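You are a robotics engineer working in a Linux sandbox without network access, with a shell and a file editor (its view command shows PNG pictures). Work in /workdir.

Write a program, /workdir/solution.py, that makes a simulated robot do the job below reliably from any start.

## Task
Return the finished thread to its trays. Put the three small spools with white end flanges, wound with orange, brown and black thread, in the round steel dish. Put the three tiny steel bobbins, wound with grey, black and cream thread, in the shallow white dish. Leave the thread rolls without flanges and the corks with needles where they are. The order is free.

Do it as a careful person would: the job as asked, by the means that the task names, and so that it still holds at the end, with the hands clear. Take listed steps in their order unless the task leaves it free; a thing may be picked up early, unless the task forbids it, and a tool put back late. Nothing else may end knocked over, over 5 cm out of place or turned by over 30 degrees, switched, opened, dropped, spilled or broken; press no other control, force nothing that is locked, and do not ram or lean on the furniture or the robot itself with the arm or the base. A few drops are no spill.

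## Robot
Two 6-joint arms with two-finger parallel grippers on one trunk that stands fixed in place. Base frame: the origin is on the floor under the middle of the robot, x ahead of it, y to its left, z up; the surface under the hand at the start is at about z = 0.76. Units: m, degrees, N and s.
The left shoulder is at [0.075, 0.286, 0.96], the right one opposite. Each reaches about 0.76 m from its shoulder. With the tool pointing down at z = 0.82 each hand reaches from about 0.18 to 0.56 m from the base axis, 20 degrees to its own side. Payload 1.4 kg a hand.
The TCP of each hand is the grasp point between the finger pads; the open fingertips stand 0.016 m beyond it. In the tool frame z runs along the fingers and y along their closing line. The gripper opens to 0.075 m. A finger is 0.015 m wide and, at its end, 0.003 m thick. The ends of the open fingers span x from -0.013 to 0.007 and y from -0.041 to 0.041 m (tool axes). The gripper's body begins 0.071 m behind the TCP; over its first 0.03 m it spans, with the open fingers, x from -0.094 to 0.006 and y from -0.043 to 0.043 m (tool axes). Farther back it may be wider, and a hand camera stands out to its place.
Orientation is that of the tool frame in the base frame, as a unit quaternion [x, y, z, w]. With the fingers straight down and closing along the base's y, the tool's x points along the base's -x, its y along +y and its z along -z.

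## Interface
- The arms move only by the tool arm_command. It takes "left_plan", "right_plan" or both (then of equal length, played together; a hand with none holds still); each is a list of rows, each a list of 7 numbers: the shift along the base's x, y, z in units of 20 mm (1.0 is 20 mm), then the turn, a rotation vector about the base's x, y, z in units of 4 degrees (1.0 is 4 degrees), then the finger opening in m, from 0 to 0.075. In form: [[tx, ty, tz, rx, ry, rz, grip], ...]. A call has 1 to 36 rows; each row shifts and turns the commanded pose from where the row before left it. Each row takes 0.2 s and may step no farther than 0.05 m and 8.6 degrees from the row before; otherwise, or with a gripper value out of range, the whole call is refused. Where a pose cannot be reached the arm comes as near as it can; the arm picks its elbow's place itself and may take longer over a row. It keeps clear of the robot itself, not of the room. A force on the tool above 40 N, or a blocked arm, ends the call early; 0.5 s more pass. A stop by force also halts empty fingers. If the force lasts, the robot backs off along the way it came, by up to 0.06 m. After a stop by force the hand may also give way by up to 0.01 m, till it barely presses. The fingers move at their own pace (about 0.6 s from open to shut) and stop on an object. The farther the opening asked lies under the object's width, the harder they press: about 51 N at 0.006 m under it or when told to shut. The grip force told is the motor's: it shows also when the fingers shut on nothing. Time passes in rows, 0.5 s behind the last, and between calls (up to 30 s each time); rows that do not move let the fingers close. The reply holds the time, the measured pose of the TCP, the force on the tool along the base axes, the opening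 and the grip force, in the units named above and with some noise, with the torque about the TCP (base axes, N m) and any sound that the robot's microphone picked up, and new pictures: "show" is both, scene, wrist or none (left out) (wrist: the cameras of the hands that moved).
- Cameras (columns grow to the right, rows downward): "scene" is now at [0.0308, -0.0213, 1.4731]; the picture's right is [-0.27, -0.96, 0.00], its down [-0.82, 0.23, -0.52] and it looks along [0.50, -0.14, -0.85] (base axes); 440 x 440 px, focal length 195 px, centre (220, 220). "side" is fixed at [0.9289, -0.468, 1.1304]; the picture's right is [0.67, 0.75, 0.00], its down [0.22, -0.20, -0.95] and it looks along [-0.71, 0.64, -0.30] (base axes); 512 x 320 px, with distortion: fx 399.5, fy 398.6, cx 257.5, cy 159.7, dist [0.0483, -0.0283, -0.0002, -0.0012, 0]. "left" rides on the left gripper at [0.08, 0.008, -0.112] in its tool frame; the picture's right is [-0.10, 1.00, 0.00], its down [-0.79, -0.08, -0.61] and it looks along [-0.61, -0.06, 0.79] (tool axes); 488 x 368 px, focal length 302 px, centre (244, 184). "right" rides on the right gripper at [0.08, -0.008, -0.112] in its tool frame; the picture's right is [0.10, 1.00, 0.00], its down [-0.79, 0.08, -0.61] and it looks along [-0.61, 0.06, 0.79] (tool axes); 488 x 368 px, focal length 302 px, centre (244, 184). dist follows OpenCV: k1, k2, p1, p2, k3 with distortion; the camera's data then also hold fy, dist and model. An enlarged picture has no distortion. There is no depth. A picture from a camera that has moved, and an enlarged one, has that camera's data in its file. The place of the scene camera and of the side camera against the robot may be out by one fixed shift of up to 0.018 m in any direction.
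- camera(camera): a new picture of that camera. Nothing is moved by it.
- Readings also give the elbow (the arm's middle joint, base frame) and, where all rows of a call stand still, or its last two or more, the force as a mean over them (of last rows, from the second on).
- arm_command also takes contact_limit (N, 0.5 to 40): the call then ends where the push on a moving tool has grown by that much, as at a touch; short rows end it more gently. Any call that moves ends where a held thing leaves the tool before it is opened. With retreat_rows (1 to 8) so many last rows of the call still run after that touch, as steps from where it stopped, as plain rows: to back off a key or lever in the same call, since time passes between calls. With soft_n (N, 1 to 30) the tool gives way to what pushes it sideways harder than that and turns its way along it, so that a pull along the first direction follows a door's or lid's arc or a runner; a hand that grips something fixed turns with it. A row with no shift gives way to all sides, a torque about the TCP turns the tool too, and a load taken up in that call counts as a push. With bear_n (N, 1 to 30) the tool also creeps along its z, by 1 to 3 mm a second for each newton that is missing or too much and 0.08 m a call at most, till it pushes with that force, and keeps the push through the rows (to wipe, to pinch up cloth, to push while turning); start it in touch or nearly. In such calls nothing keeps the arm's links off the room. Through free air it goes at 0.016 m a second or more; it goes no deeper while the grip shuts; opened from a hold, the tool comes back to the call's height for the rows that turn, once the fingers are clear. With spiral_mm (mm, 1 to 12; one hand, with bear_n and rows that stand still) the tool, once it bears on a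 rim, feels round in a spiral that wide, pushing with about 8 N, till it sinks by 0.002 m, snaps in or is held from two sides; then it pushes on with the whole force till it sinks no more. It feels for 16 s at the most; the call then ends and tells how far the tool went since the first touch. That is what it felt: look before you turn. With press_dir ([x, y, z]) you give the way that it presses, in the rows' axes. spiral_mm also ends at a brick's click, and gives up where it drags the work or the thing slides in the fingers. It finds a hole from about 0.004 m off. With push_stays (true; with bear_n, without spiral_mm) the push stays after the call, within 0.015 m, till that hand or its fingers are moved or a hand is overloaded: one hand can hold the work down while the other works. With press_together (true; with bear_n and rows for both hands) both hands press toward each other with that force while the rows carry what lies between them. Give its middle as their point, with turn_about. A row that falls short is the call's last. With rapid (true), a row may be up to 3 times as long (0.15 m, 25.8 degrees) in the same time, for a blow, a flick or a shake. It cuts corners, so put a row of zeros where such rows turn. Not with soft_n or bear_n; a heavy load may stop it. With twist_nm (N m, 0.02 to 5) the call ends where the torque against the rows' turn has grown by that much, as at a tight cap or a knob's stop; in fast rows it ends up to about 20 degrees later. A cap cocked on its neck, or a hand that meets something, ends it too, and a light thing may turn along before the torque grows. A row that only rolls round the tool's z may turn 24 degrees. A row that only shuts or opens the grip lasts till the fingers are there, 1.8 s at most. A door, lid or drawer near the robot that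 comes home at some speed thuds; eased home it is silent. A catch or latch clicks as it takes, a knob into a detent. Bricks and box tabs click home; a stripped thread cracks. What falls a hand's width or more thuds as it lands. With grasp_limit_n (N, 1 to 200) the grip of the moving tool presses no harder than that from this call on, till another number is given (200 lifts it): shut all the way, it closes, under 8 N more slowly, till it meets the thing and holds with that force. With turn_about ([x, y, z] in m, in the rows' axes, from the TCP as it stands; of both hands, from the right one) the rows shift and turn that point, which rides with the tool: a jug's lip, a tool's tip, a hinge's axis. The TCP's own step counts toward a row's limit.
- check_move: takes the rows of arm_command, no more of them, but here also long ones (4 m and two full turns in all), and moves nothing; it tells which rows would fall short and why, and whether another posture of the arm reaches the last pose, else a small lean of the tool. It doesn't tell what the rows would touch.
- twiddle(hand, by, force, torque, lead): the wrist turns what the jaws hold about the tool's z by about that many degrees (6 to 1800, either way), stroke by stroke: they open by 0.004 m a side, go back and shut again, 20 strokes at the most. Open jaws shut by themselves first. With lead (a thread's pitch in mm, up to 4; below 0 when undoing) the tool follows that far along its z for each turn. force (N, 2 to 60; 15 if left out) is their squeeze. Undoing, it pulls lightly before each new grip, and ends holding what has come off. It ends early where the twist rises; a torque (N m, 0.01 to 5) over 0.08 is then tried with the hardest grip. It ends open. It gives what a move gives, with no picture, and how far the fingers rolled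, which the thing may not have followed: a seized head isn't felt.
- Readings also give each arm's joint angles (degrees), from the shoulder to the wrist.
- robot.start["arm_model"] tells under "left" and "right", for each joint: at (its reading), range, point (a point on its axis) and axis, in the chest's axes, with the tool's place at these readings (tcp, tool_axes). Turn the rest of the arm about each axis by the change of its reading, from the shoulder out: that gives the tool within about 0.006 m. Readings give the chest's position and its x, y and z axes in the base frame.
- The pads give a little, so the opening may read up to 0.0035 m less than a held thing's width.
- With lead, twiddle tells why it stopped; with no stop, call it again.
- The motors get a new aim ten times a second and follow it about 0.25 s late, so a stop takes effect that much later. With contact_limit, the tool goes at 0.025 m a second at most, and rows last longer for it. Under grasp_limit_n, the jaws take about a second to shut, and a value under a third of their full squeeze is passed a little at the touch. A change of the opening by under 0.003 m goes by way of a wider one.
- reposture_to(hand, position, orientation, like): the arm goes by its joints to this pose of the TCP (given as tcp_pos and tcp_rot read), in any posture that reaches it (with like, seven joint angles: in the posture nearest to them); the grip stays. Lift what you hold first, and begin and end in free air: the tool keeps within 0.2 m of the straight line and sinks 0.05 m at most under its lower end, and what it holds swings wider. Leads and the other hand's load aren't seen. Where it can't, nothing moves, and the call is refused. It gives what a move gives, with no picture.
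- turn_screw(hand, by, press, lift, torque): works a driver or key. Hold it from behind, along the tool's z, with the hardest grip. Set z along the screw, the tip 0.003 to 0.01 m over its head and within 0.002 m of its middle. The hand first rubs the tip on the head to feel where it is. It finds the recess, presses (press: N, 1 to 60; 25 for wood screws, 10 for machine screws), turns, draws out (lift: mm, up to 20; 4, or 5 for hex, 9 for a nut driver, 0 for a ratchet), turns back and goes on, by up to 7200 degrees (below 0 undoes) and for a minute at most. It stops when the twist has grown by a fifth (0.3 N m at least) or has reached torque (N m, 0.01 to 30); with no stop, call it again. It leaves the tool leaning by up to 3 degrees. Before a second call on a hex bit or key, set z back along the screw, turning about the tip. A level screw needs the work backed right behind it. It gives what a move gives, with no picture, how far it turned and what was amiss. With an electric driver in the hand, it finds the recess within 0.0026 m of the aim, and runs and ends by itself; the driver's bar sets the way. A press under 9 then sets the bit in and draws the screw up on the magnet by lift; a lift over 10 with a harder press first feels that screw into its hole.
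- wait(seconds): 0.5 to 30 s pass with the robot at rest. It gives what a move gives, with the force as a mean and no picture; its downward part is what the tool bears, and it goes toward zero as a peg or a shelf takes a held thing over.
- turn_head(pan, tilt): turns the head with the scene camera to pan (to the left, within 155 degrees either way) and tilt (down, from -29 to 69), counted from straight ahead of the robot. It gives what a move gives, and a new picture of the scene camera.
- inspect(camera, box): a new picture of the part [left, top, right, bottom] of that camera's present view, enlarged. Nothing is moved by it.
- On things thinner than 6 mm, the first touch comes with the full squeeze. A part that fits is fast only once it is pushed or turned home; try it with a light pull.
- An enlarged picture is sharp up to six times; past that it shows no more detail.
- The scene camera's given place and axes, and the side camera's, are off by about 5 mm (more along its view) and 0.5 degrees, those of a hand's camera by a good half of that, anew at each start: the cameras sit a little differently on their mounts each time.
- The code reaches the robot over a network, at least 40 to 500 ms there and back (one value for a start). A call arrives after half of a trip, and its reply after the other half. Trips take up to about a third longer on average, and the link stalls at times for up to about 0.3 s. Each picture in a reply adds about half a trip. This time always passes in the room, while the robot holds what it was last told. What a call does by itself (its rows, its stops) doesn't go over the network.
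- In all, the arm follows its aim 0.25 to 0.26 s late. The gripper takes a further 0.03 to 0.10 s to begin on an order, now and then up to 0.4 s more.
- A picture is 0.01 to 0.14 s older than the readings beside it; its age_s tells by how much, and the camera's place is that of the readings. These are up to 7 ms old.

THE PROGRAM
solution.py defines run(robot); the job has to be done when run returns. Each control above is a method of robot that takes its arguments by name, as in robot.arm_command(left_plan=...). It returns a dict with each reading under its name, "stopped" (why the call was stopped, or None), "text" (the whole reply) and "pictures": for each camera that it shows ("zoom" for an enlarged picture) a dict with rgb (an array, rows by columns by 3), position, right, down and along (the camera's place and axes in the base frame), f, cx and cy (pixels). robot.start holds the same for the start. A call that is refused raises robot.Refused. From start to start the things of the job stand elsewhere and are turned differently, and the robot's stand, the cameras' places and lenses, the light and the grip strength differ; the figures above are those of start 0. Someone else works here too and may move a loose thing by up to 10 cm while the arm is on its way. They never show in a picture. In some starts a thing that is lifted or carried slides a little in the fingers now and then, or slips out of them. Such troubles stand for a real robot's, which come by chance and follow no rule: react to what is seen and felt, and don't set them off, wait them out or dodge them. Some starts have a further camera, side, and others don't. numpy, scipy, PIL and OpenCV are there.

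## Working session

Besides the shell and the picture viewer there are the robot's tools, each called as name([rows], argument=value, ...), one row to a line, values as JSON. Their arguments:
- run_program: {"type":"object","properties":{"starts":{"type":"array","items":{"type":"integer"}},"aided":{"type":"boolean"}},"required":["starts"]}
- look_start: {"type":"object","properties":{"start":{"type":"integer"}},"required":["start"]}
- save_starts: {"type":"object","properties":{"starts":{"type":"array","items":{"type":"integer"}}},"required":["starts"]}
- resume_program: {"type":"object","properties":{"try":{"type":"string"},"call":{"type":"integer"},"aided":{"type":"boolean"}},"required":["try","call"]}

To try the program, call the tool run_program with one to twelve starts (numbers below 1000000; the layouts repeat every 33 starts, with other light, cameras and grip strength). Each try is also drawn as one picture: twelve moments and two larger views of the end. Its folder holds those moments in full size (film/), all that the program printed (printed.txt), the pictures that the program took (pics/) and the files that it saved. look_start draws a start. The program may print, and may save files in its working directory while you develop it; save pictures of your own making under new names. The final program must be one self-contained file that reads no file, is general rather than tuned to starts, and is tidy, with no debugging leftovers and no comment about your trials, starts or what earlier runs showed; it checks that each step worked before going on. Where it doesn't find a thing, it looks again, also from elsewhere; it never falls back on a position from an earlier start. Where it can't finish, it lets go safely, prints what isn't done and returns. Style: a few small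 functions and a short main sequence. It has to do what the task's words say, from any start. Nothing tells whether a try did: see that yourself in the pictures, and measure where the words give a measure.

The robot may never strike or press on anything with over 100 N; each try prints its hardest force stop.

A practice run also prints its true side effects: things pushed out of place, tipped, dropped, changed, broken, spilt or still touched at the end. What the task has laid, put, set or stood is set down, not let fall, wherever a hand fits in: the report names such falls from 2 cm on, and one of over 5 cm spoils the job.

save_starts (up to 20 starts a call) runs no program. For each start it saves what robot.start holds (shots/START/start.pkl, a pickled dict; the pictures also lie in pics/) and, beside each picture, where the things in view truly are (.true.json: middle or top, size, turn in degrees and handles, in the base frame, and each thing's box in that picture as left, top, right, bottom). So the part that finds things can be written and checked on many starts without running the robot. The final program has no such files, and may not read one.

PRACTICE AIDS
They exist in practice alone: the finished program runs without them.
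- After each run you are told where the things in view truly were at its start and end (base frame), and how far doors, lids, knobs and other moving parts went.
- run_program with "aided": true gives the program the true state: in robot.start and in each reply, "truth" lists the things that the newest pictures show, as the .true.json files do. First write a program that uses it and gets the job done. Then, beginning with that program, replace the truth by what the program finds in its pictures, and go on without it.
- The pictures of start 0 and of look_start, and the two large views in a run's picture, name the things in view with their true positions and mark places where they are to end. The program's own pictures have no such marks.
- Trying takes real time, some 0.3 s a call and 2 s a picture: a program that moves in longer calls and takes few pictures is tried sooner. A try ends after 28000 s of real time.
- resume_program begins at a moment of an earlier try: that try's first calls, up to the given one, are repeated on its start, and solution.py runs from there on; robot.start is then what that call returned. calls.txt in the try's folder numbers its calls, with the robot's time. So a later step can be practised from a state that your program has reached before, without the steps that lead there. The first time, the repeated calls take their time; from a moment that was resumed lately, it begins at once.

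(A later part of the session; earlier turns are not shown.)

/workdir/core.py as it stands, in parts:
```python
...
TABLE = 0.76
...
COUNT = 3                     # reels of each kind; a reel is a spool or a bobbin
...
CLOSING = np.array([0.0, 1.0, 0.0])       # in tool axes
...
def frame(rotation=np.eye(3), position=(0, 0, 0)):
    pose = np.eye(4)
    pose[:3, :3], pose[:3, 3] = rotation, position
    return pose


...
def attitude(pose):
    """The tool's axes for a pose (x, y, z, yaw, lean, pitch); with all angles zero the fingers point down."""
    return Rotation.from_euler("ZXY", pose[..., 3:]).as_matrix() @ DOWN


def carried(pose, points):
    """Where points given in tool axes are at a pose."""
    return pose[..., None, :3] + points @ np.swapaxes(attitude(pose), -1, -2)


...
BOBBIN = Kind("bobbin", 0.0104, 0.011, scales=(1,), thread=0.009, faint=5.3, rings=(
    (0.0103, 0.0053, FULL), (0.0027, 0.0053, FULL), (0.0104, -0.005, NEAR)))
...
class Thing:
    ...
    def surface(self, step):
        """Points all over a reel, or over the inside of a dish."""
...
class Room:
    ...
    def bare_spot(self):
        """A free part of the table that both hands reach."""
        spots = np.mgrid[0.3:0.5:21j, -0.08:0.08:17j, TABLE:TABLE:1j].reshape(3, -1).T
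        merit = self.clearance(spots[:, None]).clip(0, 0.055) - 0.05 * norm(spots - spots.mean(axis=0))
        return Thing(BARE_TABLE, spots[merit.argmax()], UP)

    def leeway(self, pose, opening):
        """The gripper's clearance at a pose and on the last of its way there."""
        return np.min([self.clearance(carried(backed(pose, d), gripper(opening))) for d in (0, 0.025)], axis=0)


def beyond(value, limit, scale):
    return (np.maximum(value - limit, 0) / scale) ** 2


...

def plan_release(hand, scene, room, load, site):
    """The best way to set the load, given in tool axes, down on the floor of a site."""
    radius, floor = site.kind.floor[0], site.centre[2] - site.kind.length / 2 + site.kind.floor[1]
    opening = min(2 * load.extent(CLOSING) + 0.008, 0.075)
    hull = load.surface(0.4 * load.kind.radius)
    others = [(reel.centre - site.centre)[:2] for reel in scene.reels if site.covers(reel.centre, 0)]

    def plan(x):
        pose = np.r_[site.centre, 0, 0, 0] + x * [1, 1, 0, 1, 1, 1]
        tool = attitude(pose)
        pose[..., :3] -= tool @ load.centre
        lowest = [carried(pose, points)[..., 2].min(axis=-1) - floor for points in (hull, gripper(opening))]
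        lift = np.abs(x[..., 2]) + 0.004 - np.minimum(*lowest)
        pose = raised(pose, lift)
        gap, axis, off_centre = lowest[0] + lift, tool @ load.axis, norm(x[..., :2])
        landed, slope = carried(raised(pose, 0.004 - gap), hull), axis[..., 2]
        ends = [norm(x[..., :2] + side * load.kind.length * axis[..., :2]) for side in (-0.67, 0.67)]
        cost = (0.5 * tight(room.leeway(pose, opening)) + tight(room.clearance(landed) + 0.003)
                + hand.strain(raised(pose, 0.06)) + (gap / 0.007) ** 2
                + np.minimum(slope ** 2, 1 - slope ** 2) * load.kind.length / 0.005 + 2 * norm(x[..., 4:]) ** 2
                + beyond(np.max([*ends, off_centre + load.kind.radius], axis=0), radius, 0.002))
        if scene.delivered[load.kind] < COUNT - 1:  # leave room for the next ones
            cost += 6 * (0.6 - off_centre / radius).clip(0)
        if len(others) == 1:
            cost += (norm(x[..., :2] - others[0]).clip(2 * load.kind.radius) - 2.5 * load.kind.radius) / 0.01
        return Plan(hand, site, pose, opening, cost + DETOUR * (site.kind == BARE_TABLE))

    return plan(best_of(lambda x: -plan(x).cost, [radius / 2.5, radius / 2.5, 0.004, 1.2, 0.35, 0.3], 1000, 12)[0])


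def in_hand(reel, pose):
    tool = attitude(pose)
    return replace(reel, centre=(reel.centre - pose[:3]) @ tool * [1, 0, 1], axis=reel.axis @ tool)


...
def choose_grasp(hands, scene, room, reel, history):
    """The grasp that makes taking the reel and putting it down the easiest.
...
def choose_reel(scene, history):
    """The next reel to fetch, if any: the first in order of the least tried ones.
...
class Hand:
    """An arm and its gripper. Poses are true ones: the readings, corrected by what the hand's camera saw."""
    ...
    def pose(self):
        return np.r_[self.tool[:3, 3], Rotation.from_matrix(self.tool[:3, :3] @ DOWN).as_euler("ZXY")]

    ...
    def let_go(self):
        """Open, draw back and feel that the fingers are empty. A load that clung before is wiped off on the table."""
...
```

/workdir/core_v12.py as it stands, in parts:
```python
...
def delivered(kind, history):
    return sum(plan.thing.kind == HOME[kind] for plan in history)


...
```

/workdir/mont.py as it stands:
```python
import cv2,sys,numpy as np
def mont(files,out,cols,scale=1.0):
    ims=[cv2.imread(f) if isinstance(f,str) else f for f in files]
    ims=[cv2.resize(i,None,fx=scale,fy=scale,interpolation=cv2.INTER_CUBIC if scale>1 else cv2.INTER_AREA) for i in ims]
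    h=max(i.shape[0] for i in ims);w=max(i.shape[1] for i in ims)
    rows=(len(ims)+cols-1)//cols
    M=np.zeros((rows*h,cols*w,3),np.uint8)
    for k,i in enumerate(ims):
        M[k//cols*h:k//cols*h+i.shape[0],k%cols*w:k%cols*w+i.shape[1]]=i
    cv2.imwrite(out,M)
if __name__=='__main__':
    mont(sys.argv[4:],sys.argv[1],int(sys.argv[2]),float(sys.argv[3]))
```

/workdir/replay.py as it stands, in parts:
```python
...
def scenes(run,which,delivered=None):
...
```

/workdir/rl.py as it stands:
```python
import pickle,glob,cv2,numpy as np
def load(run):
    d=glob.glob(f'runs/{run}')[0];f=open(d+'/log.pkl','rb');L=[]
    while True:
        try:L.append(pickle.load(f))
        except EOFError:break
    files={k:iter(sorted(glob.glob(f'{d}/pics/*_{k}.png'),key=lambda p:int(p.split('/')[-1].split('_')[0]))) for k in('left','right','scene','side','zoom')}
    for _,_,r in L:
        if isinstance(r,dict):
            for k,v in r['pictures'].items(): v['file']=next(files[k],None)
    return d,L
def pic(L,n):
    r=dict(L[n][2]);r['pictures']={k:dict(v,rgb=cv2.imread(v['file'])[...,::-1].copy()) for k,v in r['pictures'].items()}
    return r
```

View /workdir/v/a.png

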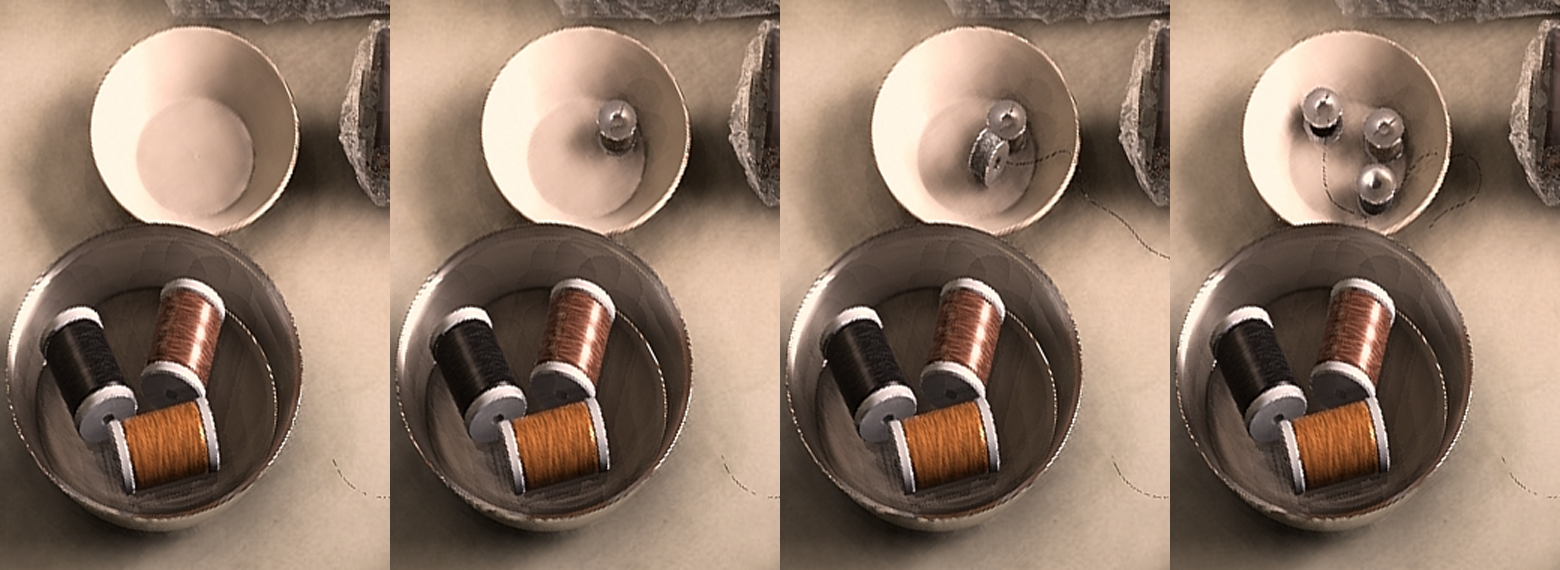

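```bash
cd /workdir && cat t92.py; ls runs/068_start420156/pics | grep -v json | grep -E "left|right" | tail -8; tail -60 runs/068_start420156/calls.txt | cut -c1-220
```

```text
import sys,glob,cv2,numpy as np
from kp import mont
run=sys.argv[1]; a,b=int(sys.argv[2]),int(sys.argv[3])
ims=[]
for f in sorted(glob.glob(f'runs/{run}/pics/*_left.png')+glob.glob(f'runs/{run}/pics/*_right.png')):
    n=int(f.split('/')[-1][:3])
    if a<=n<=b:
        im=cv2.imread(f);im=np.uint8(255*(im/255)**.7);cv2.putText(im,f.split('/')[-1],(4,360),0,.55,(0,255,255),1);ims.append(im)
mont(ims,'v/a.png',3,1.1)
241_right.png
251_right.png
253_right.png
287_right.png
290_right.png
293_right.png
303_right.png
305_right.png
241 563.8 s inspect
242 564.0 s inspect
243 564.1 s inspect
244 566.2 s turn_head
245 566.4 s inspect
246 566.5 s inspect
247 566.7 s inspect
248 566.8 s inspect
249 567.0 s inspect
250 567.1 s inspect
251 567.3 s inspect
252 567.5 s inspect
253 593.3 s arm_command
254 595.9 s arm_command
255 596.7 s arm_command
256 601.9 s arm_command
257 602.7 s arm_command
258 608.4 s arm_command
259 610.8 s arm_command
260 611.6 s arm_command
261 617.9 s arm_command
262 620.6 s arm_command
263 623.2 s arm_command
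264 626.6 s arm_command
265 631.2 s arm_command
266 639.0 s arm_command
267 640.2 s arm_command
268 642.6 s arm_command
269 643.4 s arm_command
270 647.2 s arm_command
271 648.0 s arm_command
272 651.6 s arm_command
273 654.6 s arm_command
274 656.0 s arm_command
275 656.8 s arm_command
276 657.6 s arm_command
277 658.4 s arm_command
278 659.2 s arm_command
279 661.0 s arm_command
280 664.6 s arm_command
281 666.7 s arm_command
282 674.3 s arm_command
283 676.3 s turn_head
284 676.5 s inspect
285 676.6 s inspect
286 676.8 s inspect
287 676.9 s inspect
288 677.1 s inspect
289 677.2 s inspect
290 677.4 s inspect
291 677.5 s inspect
292 679.6 s turn_head
293 679.8 s inspect
294 679.9 s inspect
295 680.1 s inspect
296 680.2 s inspect
297 680.4 s inspect
298 680.5 s inspect
299 680.7 s inspect
300 680.8 s inspect
```

```bash
cd /workdir && python3 t92.py 068_start420156 251 305; cat harness.py; cat t102.py
```

```text
# ================================================================ DEV HARNESS
import pickle as _pk, time as _time, traceback as _tb
np.set_printoptions(precision=1, suppress=True, linewidth=200)
_run = run
_STATE = dict(n=0, t=0, out=None)
def _say(*a):
    print('[%d %.0fs]' % (_STATE['n'], _STATE['t']), *a, file=_STATE['out'], flush=True)
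def _p(pose): return np.r_[pose[:2] * 1e3, (pose[2] - TABLE) * 1e3, np.degrees(pose[3:])]
class _Rec:
    def __init__(s, robot):
        s.r, s.start, s.Refused, s.f = robot, robot.start, robot.Refused, open('log.pkl', 'wb')
        s.dump('start', {}, robot.start)
    def dump(s, name, kw, r):
        if isinstance(r, dict):
            r = dict(r); r['pictures'] = {k: {a: b for a, b in v.items() if a != 'rgb'} for k, v in r.get('pictures', {}).items()}
            _STATE['t'] = r.get('time_s', _STATE['t'])
        _pk.dump((name, kw, r), s.f); s.f.flush()
    def __getattr__(s, name):
        def call(**kw):
            _STATE['n'] += 1
            try: r = getattr(s.r, name)(**kw)
            except s.r.Refused as e:
                s.dump(name, kw, str(e)); _say('REFUSED', e); raise
            s.dump(name, kw, r)
            if r.get('stopped') or 'sound' in r['text'] or 'short' in r['text']: _say('NOTE', r.get('stopped'), [l for l in r['text'].split('\n') if 'sound' in l or 'short' in l])
            return r
        return call
def _wrap(owner, name, after):
    f = owner[name] if isinstance(owner, dict) else getattr(owner, name)
    def g(*a, **k):
        r = f(*a, **k); after(r, *a, **k); return r
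    owner.__setitem__(name, g) if isinstance(owner, dict) else setattr(owner, name, g)
def _th(t): return '%s%s%s %.2f' % (t.kind.name[:2], _p(np.r_[t.centre]), 'U' if abs(t.axis[2]) > .9 else '%d/%d' % (np.degrees(np.arctan2(t.axis[1], t.axis[0])) % 180, np.degrees(np.arcsin(t.axis[2]))), t.score)
_wrap(Head, 'survey', lambda r, *a: _say('SCENE', a[1:3], ' | '.join(_th(t) for t in [*r.dishes.values(), *r.reels])))
_wrap(globals(), 'choose_grasp', lambda r, *a: _say('GRASP', r.hand.side, _p(r.pose), 'open %.0f cost %.1f' % (r.opening * 1e3, r.cost)))
_wrap(globals(), 'plan_release', lambda r, h, *a: h.load and _say('RELEASE', r.thing.kind.name, _p(r.pose), 'cost %.1f' % r.cost))
_wrap(Hand, 'locate', lambda r, h, *a: _say('  look', '%.2f' % a[0].likeness(a[1].moved(h.tool)), 'off', h.offset * 1e3, 'skew', h.skew.as_rotvec(degrees=True), 'at', _p(h.pose)))
_wrap(Hand, 'shift', lambda r, h, g, *a, **k: _say('  shift z%.0f' % ((g[2] - TABLE) * 1e3), (_p(h.pose) - _p(g))[:3], 'F', h.reading[h.side + '_force']))
_wrap(Hand, 'grip', lambda r, h, o: _say('  grip %.1f -> %.1f' % (o * 1e3, h.width * 1e3), _p(h.pose)))
_wrap(globals(), 'fitted', lambda r, t, v, *a, **k: v[0].clear is not None and _say('  fit', t.kind.name, (r.centre - t.centre) * 1e3, '%.2f %.2f' % (r.score, v[0].support(r))))
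_wrap(Trouble, '__init__', lambda r, s, *a: 'know this' in a[0] or _say('TROUBLE', *a))
def _plain(t): return t and (t.kind.name, t.centre, t.axis, t.score)
def _keep(*a): _pk.dump(a, _STATE['keep']); _STATE['keep'].flush()
_wrap(Head, 'survey', lambda r, *a: _keep('scene', _STATE['n'], [(cv2.imencode('.png', t.rgb)[1], t.pose, t.f, t.centre) for t in r.tops], [_plain(t) for t in [*r.dishes.values(), *r.reels]]))
_aim = Hand.aim_at
def _aim_at(h, scene, thing, *a, **k):
    _keep('aim', _STATE['n'] + 1, h.side, h.mount, h.offset, h.skew.as_rotvec(), _plain(h.load), _plain(thing))
    return _aim(h, scene, thing, *a, **k)
Hand.aim_at = _aim_at
def run(robot):
    _STATE['keep'] = open('keep.pkl', 'wb')
    _STATE['out'] = open('dev.txt', 'w')
    try: _run(_Rec(robot))
    except Exception: print(_tb.format_exc())
import glob,re,numpy as np,collections,sys
for f in sorted(glob.glob('runs/*/dev.txt')):
    if f[5:8] not in sys.argv[1:]:continue
    L=open(f).read().split('\n');o=[];g=None
    for i,l in enumerate(L):
        m=re.search(r'GRASP (\w+) \[(.*)\] open \d+ cost (\S+)',l)
        if m: g=[m[1][0].upper(),[float(x) for x in m[2].split()],float(m[3])];rel=[];w=None
        m=re.search(r'grip 0.0 -> (\S+)',l)
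        if m and g and w is None: w=float(m[1])
        m=re.search(r'RELEASE (.*) \[(.*)\] cost (\S+)',l)
        if m and g: rel.append((float(m[3]),m[1],[float(x) for x in m[2].split()]))
        if 'SCENE' in l and g:
            if rel and w<25:
                c,n,p=min(rel);o.append('%s%s g%.0f %s lean%.0f c%.1f'%(g[0],'e' if w<15 else 'f',g[2],n[0],abs(p[4]),c))
            g=None
    print(f[5:-8].replace('_start',':'),int(f[14:-8])%33,' | '.join(o))
```

View /workdir/v/a.png

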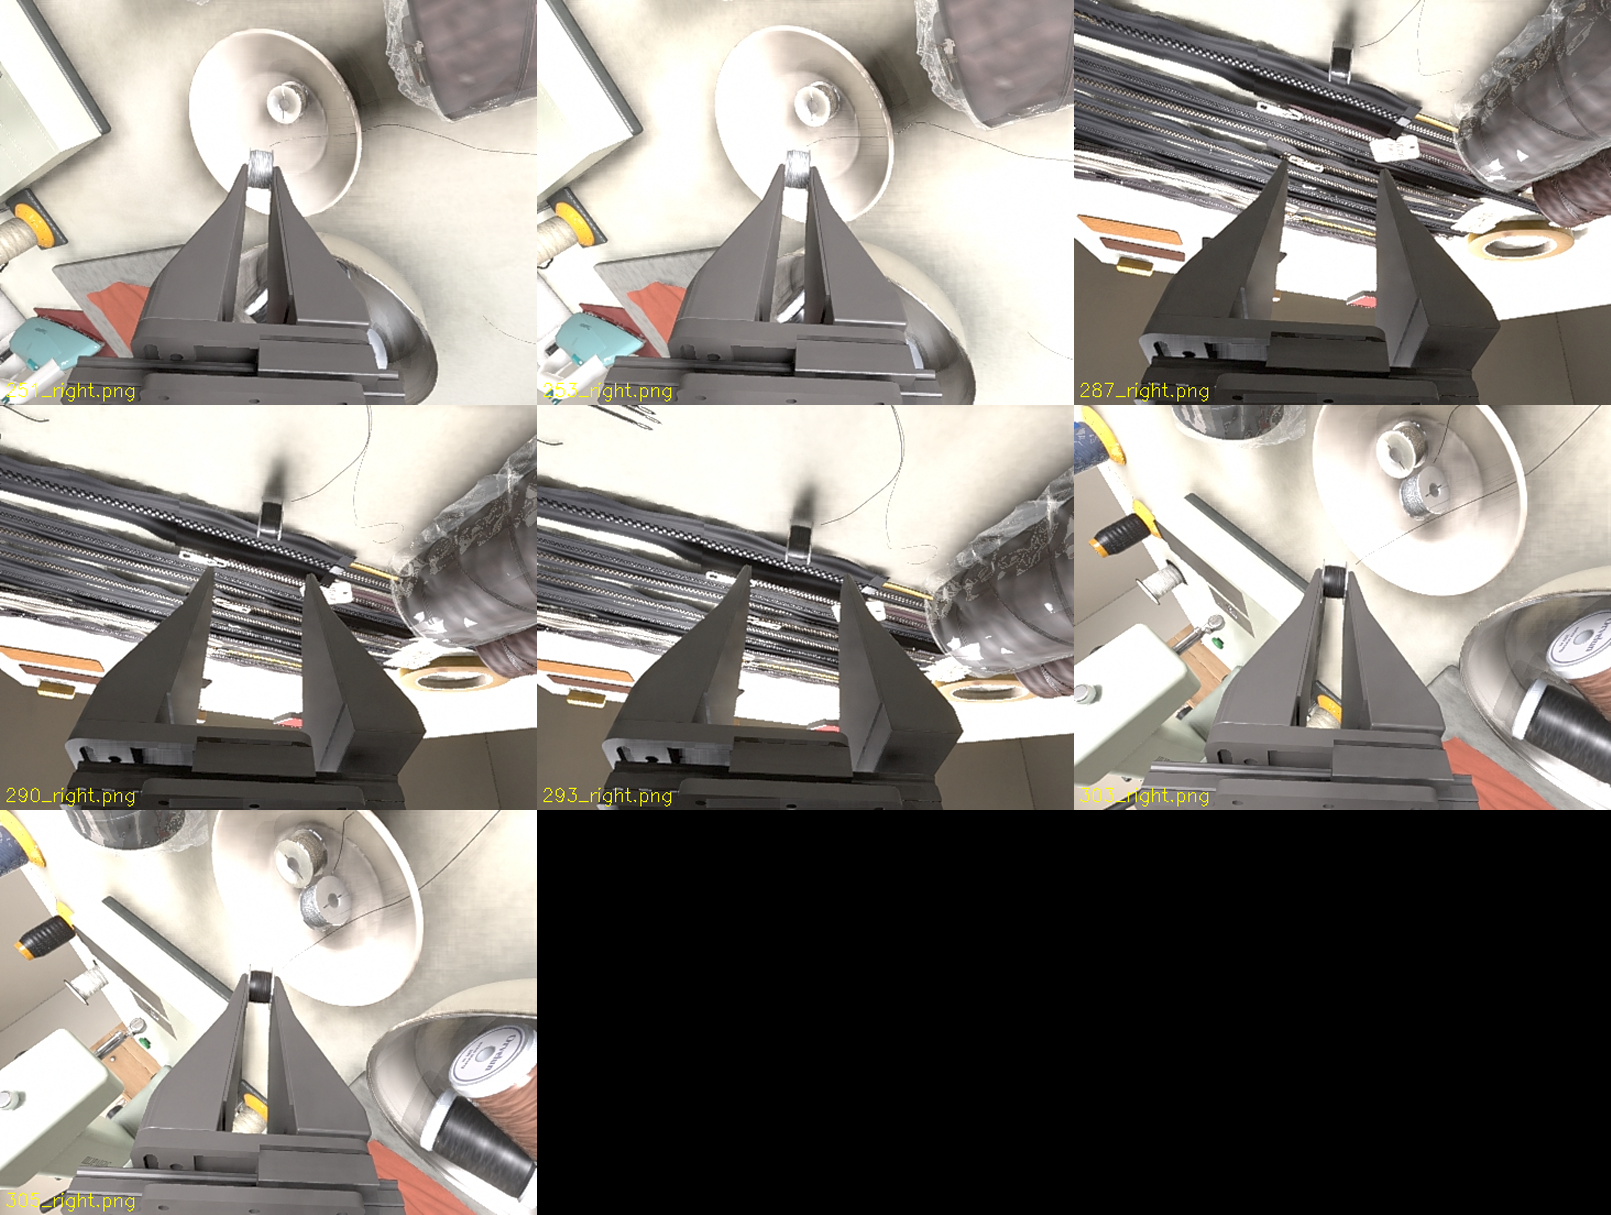

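```bash
cd /workdir && cat replay.py t103.py; nproc; ls runs | tail -40 | tr '\n' ' '; python3 t102.py 050 051 052
```

```text
import glob,json
from kp import *
class Fake:
    def __init__(s,run):
        s.g=[]
        for f in sorted(glob.glob(f'runs/{run}/pics/*.png'))[4:]:
            if 'zoom' in f: s.g[-1].append(f)
            elif 'scene' in f and '/000_' not in f: s.g.append([f])
    def pic(s,f):
        j=json.load(open(f[:-4]+'.json'));j['rgb']=cv2.imread(f)[...,::-1].copy();return j
    def tiles(s,i): return [View.of(s.pic(f)) for f in s.g[i][1:]]
def scenes(run,which,delivered=None):
    F=Fake.__new__(Fake);F.g=[]
    for f in sorted(glob.glob(f'runs/{run}/pics/*.png')):
        if 'zoom' in f: F.g[-1].append(f)
        elif 'scene' in f and '/000_' not in f: F.g.append([f])
    h=Head(None);n=len(F.g)//2
    for i in [0]+[w%n for w in which]:
        it=iter((2*i,2*i+1));h.tiles=lambda *a:F.tiles(next(it))
        yield i,h.survey(40,58,delivered or {SPOOL:min(i,3),BOBBIN:max(0,min(i-3,3))})
from replay import *
def bare(side):
    h=Hand.__new__(Hand);h.side=side;h.shoulder=np.array([.06,.3 if side=='left' else -.3,.96]);h.offset,h.skew=np.zeros(3),Rotation.identity();h.sticky=False
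    h.mount=frame(position=[.08,0,-.112]);return h
H=[bare('left'),bare('right')]
for i,sc in scenes('053_start879534',[6]):
    for r in sc.strays(BOBBIN):
        g=choose_grasp(H,sc,sc.room(r),r,[]);print(i,r.centre*1e3,round(float(r.score),1),g.hand.side,np.degrees(g.pose[3:]),g.cost)
2
052_start316075 052_start453055 052_start541335 052_start601115 052_start681969 052_start714881 052_start920343 053_start186728 053_start206797 053_start302716 053_start30666 053_start537583 053_start548570 053_start856895 053_start879534 053_start903385 053_start903699 054_start537583 055_start537583 056_start537583 057_start537583 058_start537583 059_start537583 060_start903385 061_start903385 062_start903385 063_start903385 064_start903385 065_start903385 067_start903385 068_start126847 068_start197759 068_start281539 068_start347648 068_start358471 068_start420156 068_start577422 068_start595812 068_start842093 068_start94277 051:124422 12 Rf g4 w lean32 c1.9 | Re g4 w lean31 c1.5 | Re g0 w lean31 c2.2
051:208851 27 Lf g11 w lean2 c0.8 | Re g5 w lean35 c2.0 | Le g4 w lean9 c2.0
051:213366 21 Lf g5 w lean9 c0.8 | Re g4 w lean36 c2.0 | Le g3 w lean20 c0.8
051:260062 22 Lf g6 w lean2 c0.7 | Re g5 w lean37 c2.0 | Le g3 w lean16 c0.6
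051:273284 11 Lf g9 w lean6 c0.9 | Re g5 w lean39 c2.1 | Le g4 w lean22 c0.9
051:316075 1 Le g5 w lean1 c0.3 | Le g1 w lean0 c0.3 | Lf g8 w lean2 c0.4
051:352423 16 Lf g6 w lean1 c0.7 | Re g4 w lean41 c2.4 | Le g3 w lean13 c0.8
051:453055 31 Re g6 w lean38 c2.0 | Le g3 w lean13 c0.5
051:864110 5 Lf g8 w lean2 c0.8 | Re g4 w lean40 c2.4 | Le g3 w lean16 c0.6
051:889480 31 Lf g8 w lean2 c0.7 | Re g5 w lean41 c2.7 | Le g3 w lean13 c0.6
052:157293 15 Rf g6 w lean34 c2.4 | Re g4 w lean30 c1.5 | Re g0 w lean35 c1.8
052:257141 5 Lf g8 w lean19 c1.0 | Re g4 w lean43 c3.8 | Le g3 w lean23 c0.9
052:2611 4 Rf g4 w lean26 c1.8 | Re g4 w lean22 c1.0 | Re g0 w lean25 c1.3
052:316075 1 Lf g6 w lean0 c0.3 | Le g5 w lean5 c0.1 | Le g2 w lean5 c0.3
052:453055 31 Lf g8 w lean4 c0.7 | Re g5 w lean40 c2.3 | Le g4 w lean19 c0.7
052:541335 3 Lf g5 w lean0 c0.3 | Le g4 w lean0 c0.3 | Le g0 w lean4 c0.6
052:601115 20 Lf g4 w lean7 c0.4 | Lf g5 w lean1 c0.2 | Le g1 w lean2 c0.3
052:681969 24 Lf g3 w lean4 c0.4 | Le g6 w lean3 c0.3 | Le g1 w lean4 c0.4
052:714881 2 Rf g3 w lean16 c0.7 | Re g4 w lean11 c0.5 | Re g0 w lean18 c0.8
052:920343 6 Lf g3 w lean1 c0.3 | Le g4 w lean3 c-0.0 | Le g0 w lean0 c0.3
```

```bash
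cd /workdir && cat kp.py | head -40; cat > t110.py <<'E'
import sys,pickle,re,types
from replay import *
import core
src=open('core.py').read()
def variant(w):
    m=types.ModuleType('m');m.__dict__.update(core.__dict__)
    a=src.index('def plan_release');b=src.index('def in_hand')
    t=src[a:b].replace('        if scene.delivered[load.kind] < COUNT - 1:','        cost += %f*beyond(np.minimum(np.abs(slope), np.sqrt(np.abs(1-slope**2))),0.26,0.1)\n        if scene.delivered[load.kind] < COUNT - 1:'%w)
    exec(t,m.__dict__);return m.plan_release
def bare(side):
    h=Hand.__new__(Hand);h.side=side;h.shoulder=np.array([.06,.3 if side=='left' else -.3,.96]);h.offset,h.skew=np.zeros(3),Rotation.identity();h.sticky=False
    h.mount=frame(position=[.08,0,-.112]);return h
H=[bare('left'),bare('right')]
np.set_printoptions(precision=0,suppress=True)
V={w:variant(w) for w in (0,1,20)}
for run in sys.argv[1:]:
  for i,sc in scenes(run,[4,5]):
    if i==0: continue
    r=choose_reel(sc,[])
    room=sc.room(r)
    print(run,int(run.split('start')[1])%33,i,'reel',r.centre*1e3,'dish',sc.dishes[BOBBIN].centre*1e3,'spot',room.bare_spot().centre*1e3)
    for h in H:
        g=choose_grasp([h],sc,room,r,[]);print('  ',h.side,'grasp',np.degrees(g.pose[3:]),round(float(g.cost),1))
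        if g.cost>40: continue
        load=in_hand(r,g.pose)
        for w,f in V.items():
            p=f(h,sc,room,load,sc.dishes[BOBBIN])
            gap=carried(p.pose,load.surface(.003))[...,2].min()-TABLE-.0085
            print('      w',w,np.degrees(p.pose[3:]),'slope %.0f gap %.0f cost %.1f leeway %.0f'%(np.degrees(np.arcsin((attitude(p.pose)@load.axis)[2])),gap*1e3,p.cost,room.leeway(p.pose,p.opening)*1e3),flush=True)
E
(python3 t110.py 068_start420156 053_start537583 > o1.txt 2>&1 &  python3 t110.py 051_start213366 052_start257141 > o2.txt 2>&1; wait); cat o1.txt o2.txt
```

```text
from rl import *
from core import *
import core,sys,time
from mont import mont
np.set_printoptions(precision=1,suppress=True,linewidth=200)
KN={k.name:k for k in (SPOOL,BOBBIN,STEEL_DISH,WHITE_DISH,BARE_TABLE)}
TK={'thread spool':SPOOL,'bobbin':BOBBIN,'bobbin dish':STEEL_DISH,'button dish':WHITE_DISH}
def th(t): return t and Thing(KN[t[0]],*t[1:])
def keeps(d):
    f=open(d+'/keep.pkl','rb')
    while True:
        try:yield pickle.load(f)
        except EOFError:return
def tops_of(k): return [View(cv2.imdecode(t[0],1),*t[1:]) for t in k[2]]
def aims(run):
    d,L=load(run)
    for k in keeps(d):
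        if k[0]=='scene': sc=k;continue
        _,n,side,mount,off,skew,ld,thing=k
        if n>=len(L) or side not in L[n][2]['pictures']: continue
        h=Hand.__new__(Hand);h.side,h.reading,h.mount,h.offset,h.skew,h.load=side,pic(L,n),mount,off,Rotation.from_rotvec(skew),th(ld)
        h.command=lambda *a,**k:None;h.shoulder=np.array([.06,.3 if side=='left' else -.3,.96])
        yield n,sc,h,th(thing)
def view_of(h):
    view=replace(View.of(h.reading['pictures'][h.side]),pose=h.mount)
    view.clear=view.uncovered([*gripper_parts(h.width)[:3],*h.held()],7)
    return view.moved(h.tool)
def draw(v,things,cols=((0,0,255),(0,255,0)),text='',sc=1):
    im=cv2.resize(v.rgb[...,::-1],None,fx=sc,fy=sc,interpolation=cv2.INTER_CUBIC)
    if v.clear is not None: cv2.drawContours(im,[c*sc for c in cv2.findContours(np.uint8(v.clear),cv2.RETR_LIST,cv2.CHAIN_APPROX_SIMPLE)[0]],-1,(255,100,0),1)
    for t,c in zip(things,list(cols)+[cols[-1]]*20):
        for p in v.drawn(t.outline(v.eye))[0]: cv2.circle(im,tuple(int(x) for x in p*sc),1,c,-1)
    cv2.putText(im,text,(4,im.shape[0]-8),0,.55,(0,255,255),1)
    return im
def truth(L,a,b):
    T={}
    for n in range(max(a,0),b+1):
        for t in L[n][2].get('truth',[]):
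            if t['name'] in TK: T[t['name'],tuple(np.round(np.array(t['centre'])/.004))]=t
    o=[]
068_start420156 0 4 reel [ 534. -157.  770.] dish [598.  58. 772.] spot [340.  30. 760.]
   left grasp [  6. -27. -31.] 16.3
      w 0 [  6. -22. -25.] slope -5 gap 4 cost 0.7 leeway 18
      w 1 [  7. -21. -26.] slope -4 gap 4 cost 0.7 leeway 19
      w 20 [  9. -20. -26.] slope -5 gap 4 cost 0.6 leeway 19
   right grasp [-84.   2.   6.] 4.6
      w 0 [-74.  31.   2.] slope 29 gap 4 cost 1.6 leeway 9
      w 1 [-11.  20. -31.] slope 19 gap 4 cost 3.1 leeway 9
      w 20 [  0.  17. -34.] slope 15 gap 4 cost 3.3 leeway 9
068_start420156 0 5 reel [ 498. -155.  770.] dish [598.  58. 772.] spot [340.  30. 760.]
   left grasp [-75.  11. -37.] 10.1
      w 0 [-130.   21.    5.] slope 13 gap 4 cost 0.7 leeway 9
      w 1 [-126.   22.   -1.] slope 13 gap 4 cost 0.7 leeway 9
      w 20 [-132.   20.    8.] slope 12 gap 4 cost 0.7 leeway 9
   right grasp [-75.  -1. -19.] 2.4
      w 0 [ 89. -40. -21.] slope -39 gap 5 cost 3.0 leeway 7
      w 1 [ 67. -20. -38.] slope -19 gap 4 cost 6.4 leeway 8
      w 20 [ 62. -16. -40.] slope -15 gap 5 cost 7.3 leeway 7
053_start537583 13 4 reel [ 473. -115.  770.] dish [539. 100. 772.] spot [420. -10. 760.]
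   left grasp [-84.   4. -32.] 7.4
      w 0 [88. -4.  9.] slope -9 gap 4 cost 0.3 leeway 8
      w 1 [-89.   8. -15.] slope 3 gap 4 cost 0.6 leeway 7
      w 20 [-63.  12. -13.] slope 8 gap 4 cost 0.5 leeway 14
   right grasp [94.  0.  0.] 4.1
      w 0 [-55.  29.  -5.] slope -29 gap 4 cost 1.4 leeway 9
      w 1 [ 73. -15. -31.] slope 15 gap 4 cost 2.1 leeway 9
      w 20 [ 73. -15. -31.] slope 15 gap 4 cost 2.1 leeway 9
053_start537583 13 5 reel [ 438. -113.  770.] dish [533. 105. 772.] spot [430. -10. 760.]
   left grasp [-75.   0. -29.] 1.4
      w 0 [84. -5.  3.] slope -6 gap 4 cost 0.4 leeway 12
      w 1 [85. -4.  5.] slope -5 gap 4 cost 0.4 leeway 13
      w 20 [86. -5.  5.] slope -5 gap 4 cost 0.4 leeway 12
   right grasp [-75.   0.   0.] 0.4
      w 0 [-71.  24.   9.] slope 24 gap 4 cost 1.1 leeway 10
      w 1 [  6.  16. -29.] slope 16 gap 4 cost 1.8 leeway 9
      w 20 [  7.  15. -30.] slope 15 gap 4 cost 1.8 leeway 9
051_start213366 21 4 reel [ 532. -105.  770.] dish [597. 110. 772.] spot [480.   0. 760.]
   left grasp [  4. -15. -32.] 10.6
      w 0 [ 43. -17. -17.] slope -14 gap 4 cost 0.4 leeway 9
      w 1 [ 44. -16. -17.] slope -14 gap 4 cost 0.3 leeway 9
      w 20 [ 47. -16. -18.] slope -13 gap 4 cost 0.4 leeway 9
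   right grasp [-86.   0.   9.] 4.3
      w 0 [-63.  40.   3.] slope 40 gap 4 cost 2.3 leeway 9
      w 1 [ 69. -20. -39.] slope -20 gap 4 cost 7.7 leeway 8
      w 20 [ 13.  16. -41.] slope 15 gap 4 cost 8.3 leeway 8
051_start213366 21 5 reel [ 496. -103.  770.] dish [597. 110. 772.] spot [480.   0. 760.]
   left grasp [-72.   3. -32.] 3.4
      w 0 [-130.   21.    7.] slope 17 gap 4 cost 0.8 leeway 9
      w 1 [-131.   19.   12.] slope 15 gap 4 cost 0.8 leeway 9
      w 20 [-60.  15. -27.] slope 12 gap 4 cost 1.0 leeway 9
   right grasp [-75.   1. -12.] 0.6
      w 0 [141. -42.  -2.] slope -43 gap 4 cost 2.6 leeway 8
      w 1 [ -6.  24. -39.] slope 22 gap 4 cost 8.6 leeway 8
      w 20 [ 13.  17. -43.] slope 16 gap 5 cost 10.0 leeway 6
052_start257141 5 4 reel [ 533. -101.  770.] dish [597. 115. 772.] spot [480.   0. 760.]
   left grasp [  5. -14. -33.] 11.0
      w 0 [-83.  16. -17.] slope -16 gap 4 cost 0.4 leeway 9
      w 1 [-88.  14. -20.] slope -13 gap 4 cost 0.4 leeway 9
      w 20 [-76.  15. -19.] slope -14 gap 4 cost 0.4 leeway 9
   right grasp [-86.   1.  22.] 4.4
      w 0 [-58.  42.  -2.] slope 42 gap 6 cost 3.4 leeway 7
      w 1 [ -0.  25. -40.] slope 24 gap 6 cost 10.8 leeway 4
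      w 20 [ 18.  16. -43.] slope 16 gap 5 cost 12.3 leeway 2
052_start257141 5 5 reel [497. -99. 770.] dish [597. 115. 772.] spot [480.   0. 760.]
   left grasp [-73.   3. -32.] 3.3
      w 0 [-128.   21.    7.] slope 17 gap 4 cost 0.9 leeway 7
      w 1 [-57.  17. -26.] slope 14 gap 4 cost 1.1 leeway 9
      w 20 [-55.  17. -27.] slope 14 gap 4 cost 1.1 leeway 9
   right grasp [-77.   2. -12.] 0.7
      w 0 [128. -48. -11.] slope -50 gap 6 cost 4.0 leeway 5
      w 1 [119. -60. -14.] slope -62 gap 11 cost 13.4 leeway 1
      w 20 [  7.  19. -40.] slope 16 gap 5 cost 18.5 leeway 5
```

```bash
cd /workdir && ls -t *.py | head -12; ls runs/059_start537583; cat runs/059_start537583/printed.txt | head -30; tail -30 runs/059_start537583/solution.py 2>/dev/null
```

```text
t110.py
solution.py
core_v23.py
rig3.py
core.py
t103.py
replay.py
rig2.py
t102.py
rig1.py
core_v22.py
t101.py
calls.txt
film
film.png
pics
printed.txt
solution.py
0.23676902884132517 0.015443278250746385 [('bobbin', [0.538, 0.084, 0.779], -63.0, 82), ('button dish', [0.54, 0.11, 0.772], -90.0, 0), ('bobbin', [0.441, -0.104, 0.77], -75.0, 90), ('bobbin', [0.523, 0.114, 0.774], -58.0, 0), ('thread end', [0.516, 0.048, 0.767], None, None)]
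import numpy as np,os,time
def run(robot):
    rng=np.random.default_rng(int.from_bytes(os.urandom(4),'little'))
    d=rng.uniform(0,.5);time.sleep(d);w=0.0156+rng.uniform(-.0003,.0003)
    r=robot.arm_command(right_plan=[[0,0,0,0,0,0,w]]*3,grasp_limit_n=8,show='wrist')
    print(d,w,[(t['name'],t['centre'],t.get('yaw'),t.get('tilt')) for t in r['truth'] if t['name'] in('bobbin','button dish','thread end')])
```

```bash
cd /workdir && cat > solution.py <<'E'
import numpy as np
def run(robot):
    def show(tag,r):
        print(tag,r['right_tcp_pos'],r['right_gripper_width'],r['right_force'],[(t['name'][:7],t['centre'],t.get('yaw'),t.get('tilt')) for t in r['truth'] if t['name'] in('bobbin','button dish')])
    r=robot.arm_command(right_plan=[[0,0,0,0,0,0,0]],grasp_limit_n=8,show='wrist');show('held',r)
    robot.inspect(camera='right',box=[170,70,330,190])
    w=r['right_gripper_width']+0.0045
    r=robot.arm_command(right_plan=[[0,0,0,0,0,0,w]]*3,grasp_limit_n=8,show='wrist');show('open',r)
    robot.inspect(camera='right',box=[170,70,330,190])
    for i in range(4):
        r=robot.arm_command(right_plan=[[0,0,.15,0,0,0,w]],grasp_limit_n=8,show='wrist');show('ease',r)
    r=robot.arm_command(right_plan=[[0,0,0,0,0,0,w+.0045]]*3,grasp_limit_n=8,show='wrist');show('open2',r)
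    robot.inspect(camera='right',box=[170,70,330,190])
E
```

```text
(no output)
```

resume_program(try="068_start420156", call=273, aided=true)

```text
start 420156: the program ran to its end; ended at 662 s after 10 calls; force stops 0; side effects: none; picture: runs/069_start420156/film.png
truly, at the start (base frame, m): thread spool middle [0.382, -0.053, 0.777], turned -96.0 degrees; bobbin dish middle [0.455, 0.08, 0.781], turned -90.0 degrees; thread spool middle [0.526, -0.048, 0.777], turned -94.0 degrees; thread spool middle [0.461, -0.053, 0.777], turned -96.0 degrees; bobbin middle [0.527, -0.156, 0.77], turned -86.0 degrees; button dish middle [0.59, 0.06, 0.772], turned -90.0 degrees; bobbin middle [0.491, -0.154, 0.77], turned -75.0 degrees; bobbin middle [0.419, -0.139, 0.766], turned 147.0 degrees; sewing needle middle [0.346, -0.161, 0.787], turned 56.0 degrees; sewing needle middle [0.344, -0.166, 0.781], turned 56.0 degrees; sewing needle middle [0.339, -0.171, 0.779], turned 57.0 degrees; sewing needle middle [0.341, -0.152, 0.785], turned 57.0 degrees; sewing needle middle [0.345, -0.158, 0.78], turned 56.0 degrees; sewing needle middle [0.339, -0.162, 0.774], turned 57.0 degrees; printed needle cork middle [0.295, -0.161, 0.775], turned 64.0 degrees; sewing needle middle [0.344, -0.148, 0.777], turned 57.0 degrees
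truly, at the end (base frame, m): thread spool middle [0.423, 0.076, 0.791], turned 15.0 degrees; bobbin dish middle [0.455, 0.08, 0.781], turned -90.0 degrees; thread spool middle [0.474, 0.066, 0.791], turned 76.0 degrees; thread spool middle [0.46, 0.114, 0.791], turned -65.0 degrees; bobbin middle [0.593, 0.057, 0.778], turned 74.0 degrees; button dish middle [0.59, 0.059, 0.772], turned -91.0 degrees; bobbin middle [0.596, 0.082, 0.779], turned -81.0 degrees; bobbin middle [0.604, 0.039, 0.774], turned 161.0 degrees; thread end middle [0.581, 0.066, 0.769]; thread end middle [0.573, 0.017, 0.771]; bag lining middle [0.384, 0.366, 0.775], its own corners [[0.277, 0.485, 0.774], [0.282, 0.253, 0.774], [0.475, 0.252, 0.776], [0.47, 0.485, 0.776]], 100% lying open; wrapped thread roll middle [0.707, 0.002, 0.789], turned -90.0 degrees; felt-covered pressing board middle [0.38, 0.37, 0.767], turned -90.0 degrees; wrapped thread roll middle [0.61, -0.097, 0.79], turned -90.0 degrees; wrapped thread roll middle [0.803, 0.008, 0.791], turned -90.0 degrees; waxed thread roll middle [0.685, -0.146, 0.787], turned -90.0 degrees
truly, parts that move: zip pull turns from 0 (shut) to 165 (open) degrees: -0 at the start, -0 to -0 on the way, -0 at the end; zip tape turns from 0 (shut) to 100 (open) degrees: -0 at the start, -0 to -0 on the way, -0 at the end; zip slider slides from 0 (shut) to 312 (open) mm: -0 at the start, -0 to -0 on the way, -0 at the end; zip tape turns from 0 (shut) to 100 (open) degrees: 0 at the start, 0 to 0 on the way, 0 at the end; zip tape turns from 0 (shut) to 100 (open) degrees: 0 at the start, 0 to 0 on the way, 0 at the end; zip tape turns from 0 (shut) to 100 (open) degrees: 0 at the start, 0 to 0 on the way, 0 at the end; zip tape turns from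 0 (shut) to 100 (open) degrees: 0 at the start, 0 to 0 on the way, 0 at the end; zip tape turns from 0 (shut) to 100 (open) degrees: -0 at the start, -0 to -0 on the way, -0 at the end
held [0.5802, 0.0776, 0.8061] 0.0107 [-0.4, 0.3, 0.6] [('bobbin', [0.582, 0.052, 0.779], -37.0, 90), ('button ', [0.59, 0.059, 0.772], -91.0, 0), ('bobbin', [0.592, 0.082, 0.79], 177.0, 129), ('bobbin', [0.601, 0.043, 0.774], 151.0, 0)]
open [0.5803, 0.0776, 0.8057] 0.0148 [-2.8, -2.0, -0.2] [('bobbin', [0.593, 0.057, 0.778], 74.0, 90), ('button ', [0.59, 0.059, 0.772], -91.0, 0), ('bobbin', [0.596, 0.082, 0.779], -81.0, 90), ('bobbin', [0.604, 0.039, 0.774], 161.0, 0)]
ease [0.5802, 0.0773, 0.8057] 0.0148 [-1.7, -1.7, -0.8] [('bobbin', [0.593, 0.057, 0.778], 74.0, 90), ('button ', [0.59, 0.059, 0.772], -91.0, 0), ('bobbin', [0.596, 0.082, 0.779], -81.0, 90), ('bobbin', [0.604, 0.039, 0.774], 161.0, 0)]
ease [0.5795, 0.0761, 0.8053] 0.0148 [1.1, 1.3, -0.9] [('bobbin', [0.593, 0.057, 0.778], 74.0, 90), ('button ', [0.59, 0.059, 0.772], -91.0, 0), ('bobbin', [0.596, 0.082, 0.779], -81.0, 90), ('bobbin', [0.604, 0.039, 0.774], 161.0, 0)]
ease [0.5779, 0.0763, 0.8046] 0.0148 [-2.3, -2.4, -0.8] [('bobbin', [0.593, 0.057, 0.778], 74.0, 90), ('button ', [0.59, 0.059, 0.772], -91.0, 0), ('bobbin', [0.596, 0.082, 0.779], -81.0, 90), ('bobbin', [0.604, 0.039, 0.774], 161.0, 0)]
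ease [0.5782, 0.0748, 0.8041] 0.0148 [3.6, 2.7, -2.8] [('bobbin', [0.593, 0.057, 0.778], 74.0, 90), ('button ', [0.59, 0.059, 0.772], -91.0, 0), ('bobbin', [0.596, 0.082, 0.779], -81.0, 90), ('bobbin', [0.604, 0.039, 0.774], 161.0, 0)]
open2 [0.5774, 0.0748, 0.8041] 0.0198 [2.4, 1.3, -1.5] [('bobbin', [0.593, 0.057, 0.778], 74.0, 90), ('button ', [0.59, 0.059, 0.772], -91.0, 0), ('bobbin', [0.596, 0.082, 0.779], -81.0, 90), ('bobbin', [0.604, 0.039, 0.774], 161.0, 0)]
```

```bash
cd /workdir && cp solution.py rig4.py && cp core.py solution.py
```

```text
(no output)
```

```bash
cd /workdir && cat > rig5.py <<'E'


def run(robot):
    import os, time
    rng = np.random.default_rng(int.from_bytes(os.urandom(4), 'little'))
    time.sleep(rng.uniform(0, .3))
    class R:
        Refused = robot.Refused
        last = None
        def arm_command(s, **k):
            k['show'] = 'both'
            r = robot.arm_command(**k)
            now = [(t['name'][:2], t['centre'], t.get('yaw'), t.get('tilt')) for t in r['truth'] if t['name'] in ('bobbin', 'button dish')]
            print(r['right_tcp_pos'], r['right_gripper_width'], [n for n in now if n not in (s.last or [])])
            s.last = now
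            return r
    h = Hand.__new__(Hand); h.robot = R(); h.side = 'right'; h.reading = robot.start
    h.shoulder = np.array([.06, -.3, .96]); h.offset, h.skew = h.usual = np.zeros(3), Rotation.identity(); h.sticky = False
    h.load = Thing(BOBBIN, np.zeros(3), CLOSING); h.opening = 0
    h.let_go()
E
cat core.py rig5.py > solution.py
```

```text
(no output)
```

resume_program(try="068_start420156", call=273, aided=true)

```text
start 420156: the program ran to its end; ended at 669 s after 10 calls; force stops 0; side effects: none; picture: runs/070_start420156/film.png
truly, at the start (base frame, m): thread spool middle [0.382, -0.053, 0.777], turned -96.0 degrees; bobbin dish middle [0.455, 0.08, 0.781], turned -90.0 degrees; thread spool middle [0.526, -0.048, 0.777], turned -94.0 degrees; thread spool middle [0.461, -0.053, 0.777], turned -96.0 degrees; bobbin middle [0.527, -0.156, 0.77], turned -86.0 degrees; button dish middle [0.59, 0.06, 0.772], turned -90.0 degrees; bobbin middle [0.491, -0.154, 0.77], turned -75.0 degrees; bobbin middle [0.419, -0.139, 0.766], turned 147.0 degrees; sewing needle middle [0.346, -0.161, 0.787], turned 56.0 degrees; sewing needle middle [0.344, -0.166, 0.781], turned 56.0 degrees; sewing needle middle [0.339, -0.171, 0.779], turned 57.0 degrees; sewing needle middle [0.341, -0.152, 0.785], turned 57.0 degrees; sewing needle middle [0.345, -0.158, 0.78], turned 56.0 degrees; sewing needle middle [0.339, -0.162, 0.774], turned 57.0 degrees; printed needle cork middle [0.295, -0.161, 0.775], turned 64.0 degrees; sewing needle middle [0.344, -0.148, 0.777], turned 57.0 degrees
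truly, at the end (base frame, m): thread spool middle [0.423, 0.076, 0.791], turned 15.0 degrees; bobbin dish middle [0.455, 0.08, 0.781], turned -90.0 degrees; thread spool middle [0.474, 0.066, 0.791], turned 76.0 degrees; thread spool middle [0.46, 0.114, 0.791], turned -65.0 degrees; bobbin middle [0.582, 0.051, 0.778], turned 151.0 degrees; button dish middle [0.59, 0.059, 0.772], turned -91.0 degrees; bobbin middle [0.598, 0.082, 0.779], turned 87.0 degrees; bobbin middle [0.601, 0.043, 0.774], turned 151.0 degrees; thread end middle [0.562, 0.037, 0.771]; bag lining middle [0.384, 0.366, 0.775], its own corners [[0.277, 0.485, 0.774], [0.282, 0.253, 0.774], [0.475, 0.252, 0.776], [0.47, 0.485, 0.776]], 100% lying open; felt-covered pressing board middle [0.38, 0.37, 0.767], turned -90.0 degrees; wrapped thread roll middle [0.707, 0.002, 0.789], turned -90.0 degrees; wrapped thread roll middle [0.61, -0.097, 0.79], turned -90.0 degrees; waxed thread roll middle [0.685, -0.146, 0.787], turned -90.0 degrees; plain needle cork middle [0.367, -0.1, 0.774], turned 52.0 degrees; wrapped thread roll middle [0.803, 0.008, 0.791], turned -90.0 degrees
[0.58, 0.0775, 0.8058] 0.0149 [('bo', [0.582, 0.051, 0.778], 151.0, 90), ('bu', [0.59, 0.059, 0.772], -91.0, 0), ('bo', [0.598, 0.082, 0.779], 87.0, 90), ('bo', [0.601, 0.043, 0.774], 151.0, 0)]
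[0.581, 0.0765, 0.8063] 0.0149 []
[0.5796, 0.0765, 0.8053] 0.0149 []
[0.5787, 0.0752, 0.8043] 0.0149 []
[0.5782, 0.0741, 0.8038] 0.0149 []
[0.5779, 0.0742, 0.8054] 0.0149 []
[0.5777, 0.0745, 0.809] 0.0149 []
[0.5771, 0.0744, 0.8106] 0.0199 []
[0.5504, 0.0745, 0.8587] 0.0199 []
[0.5505, 0.0745, 0.859] 0.0004 []
```

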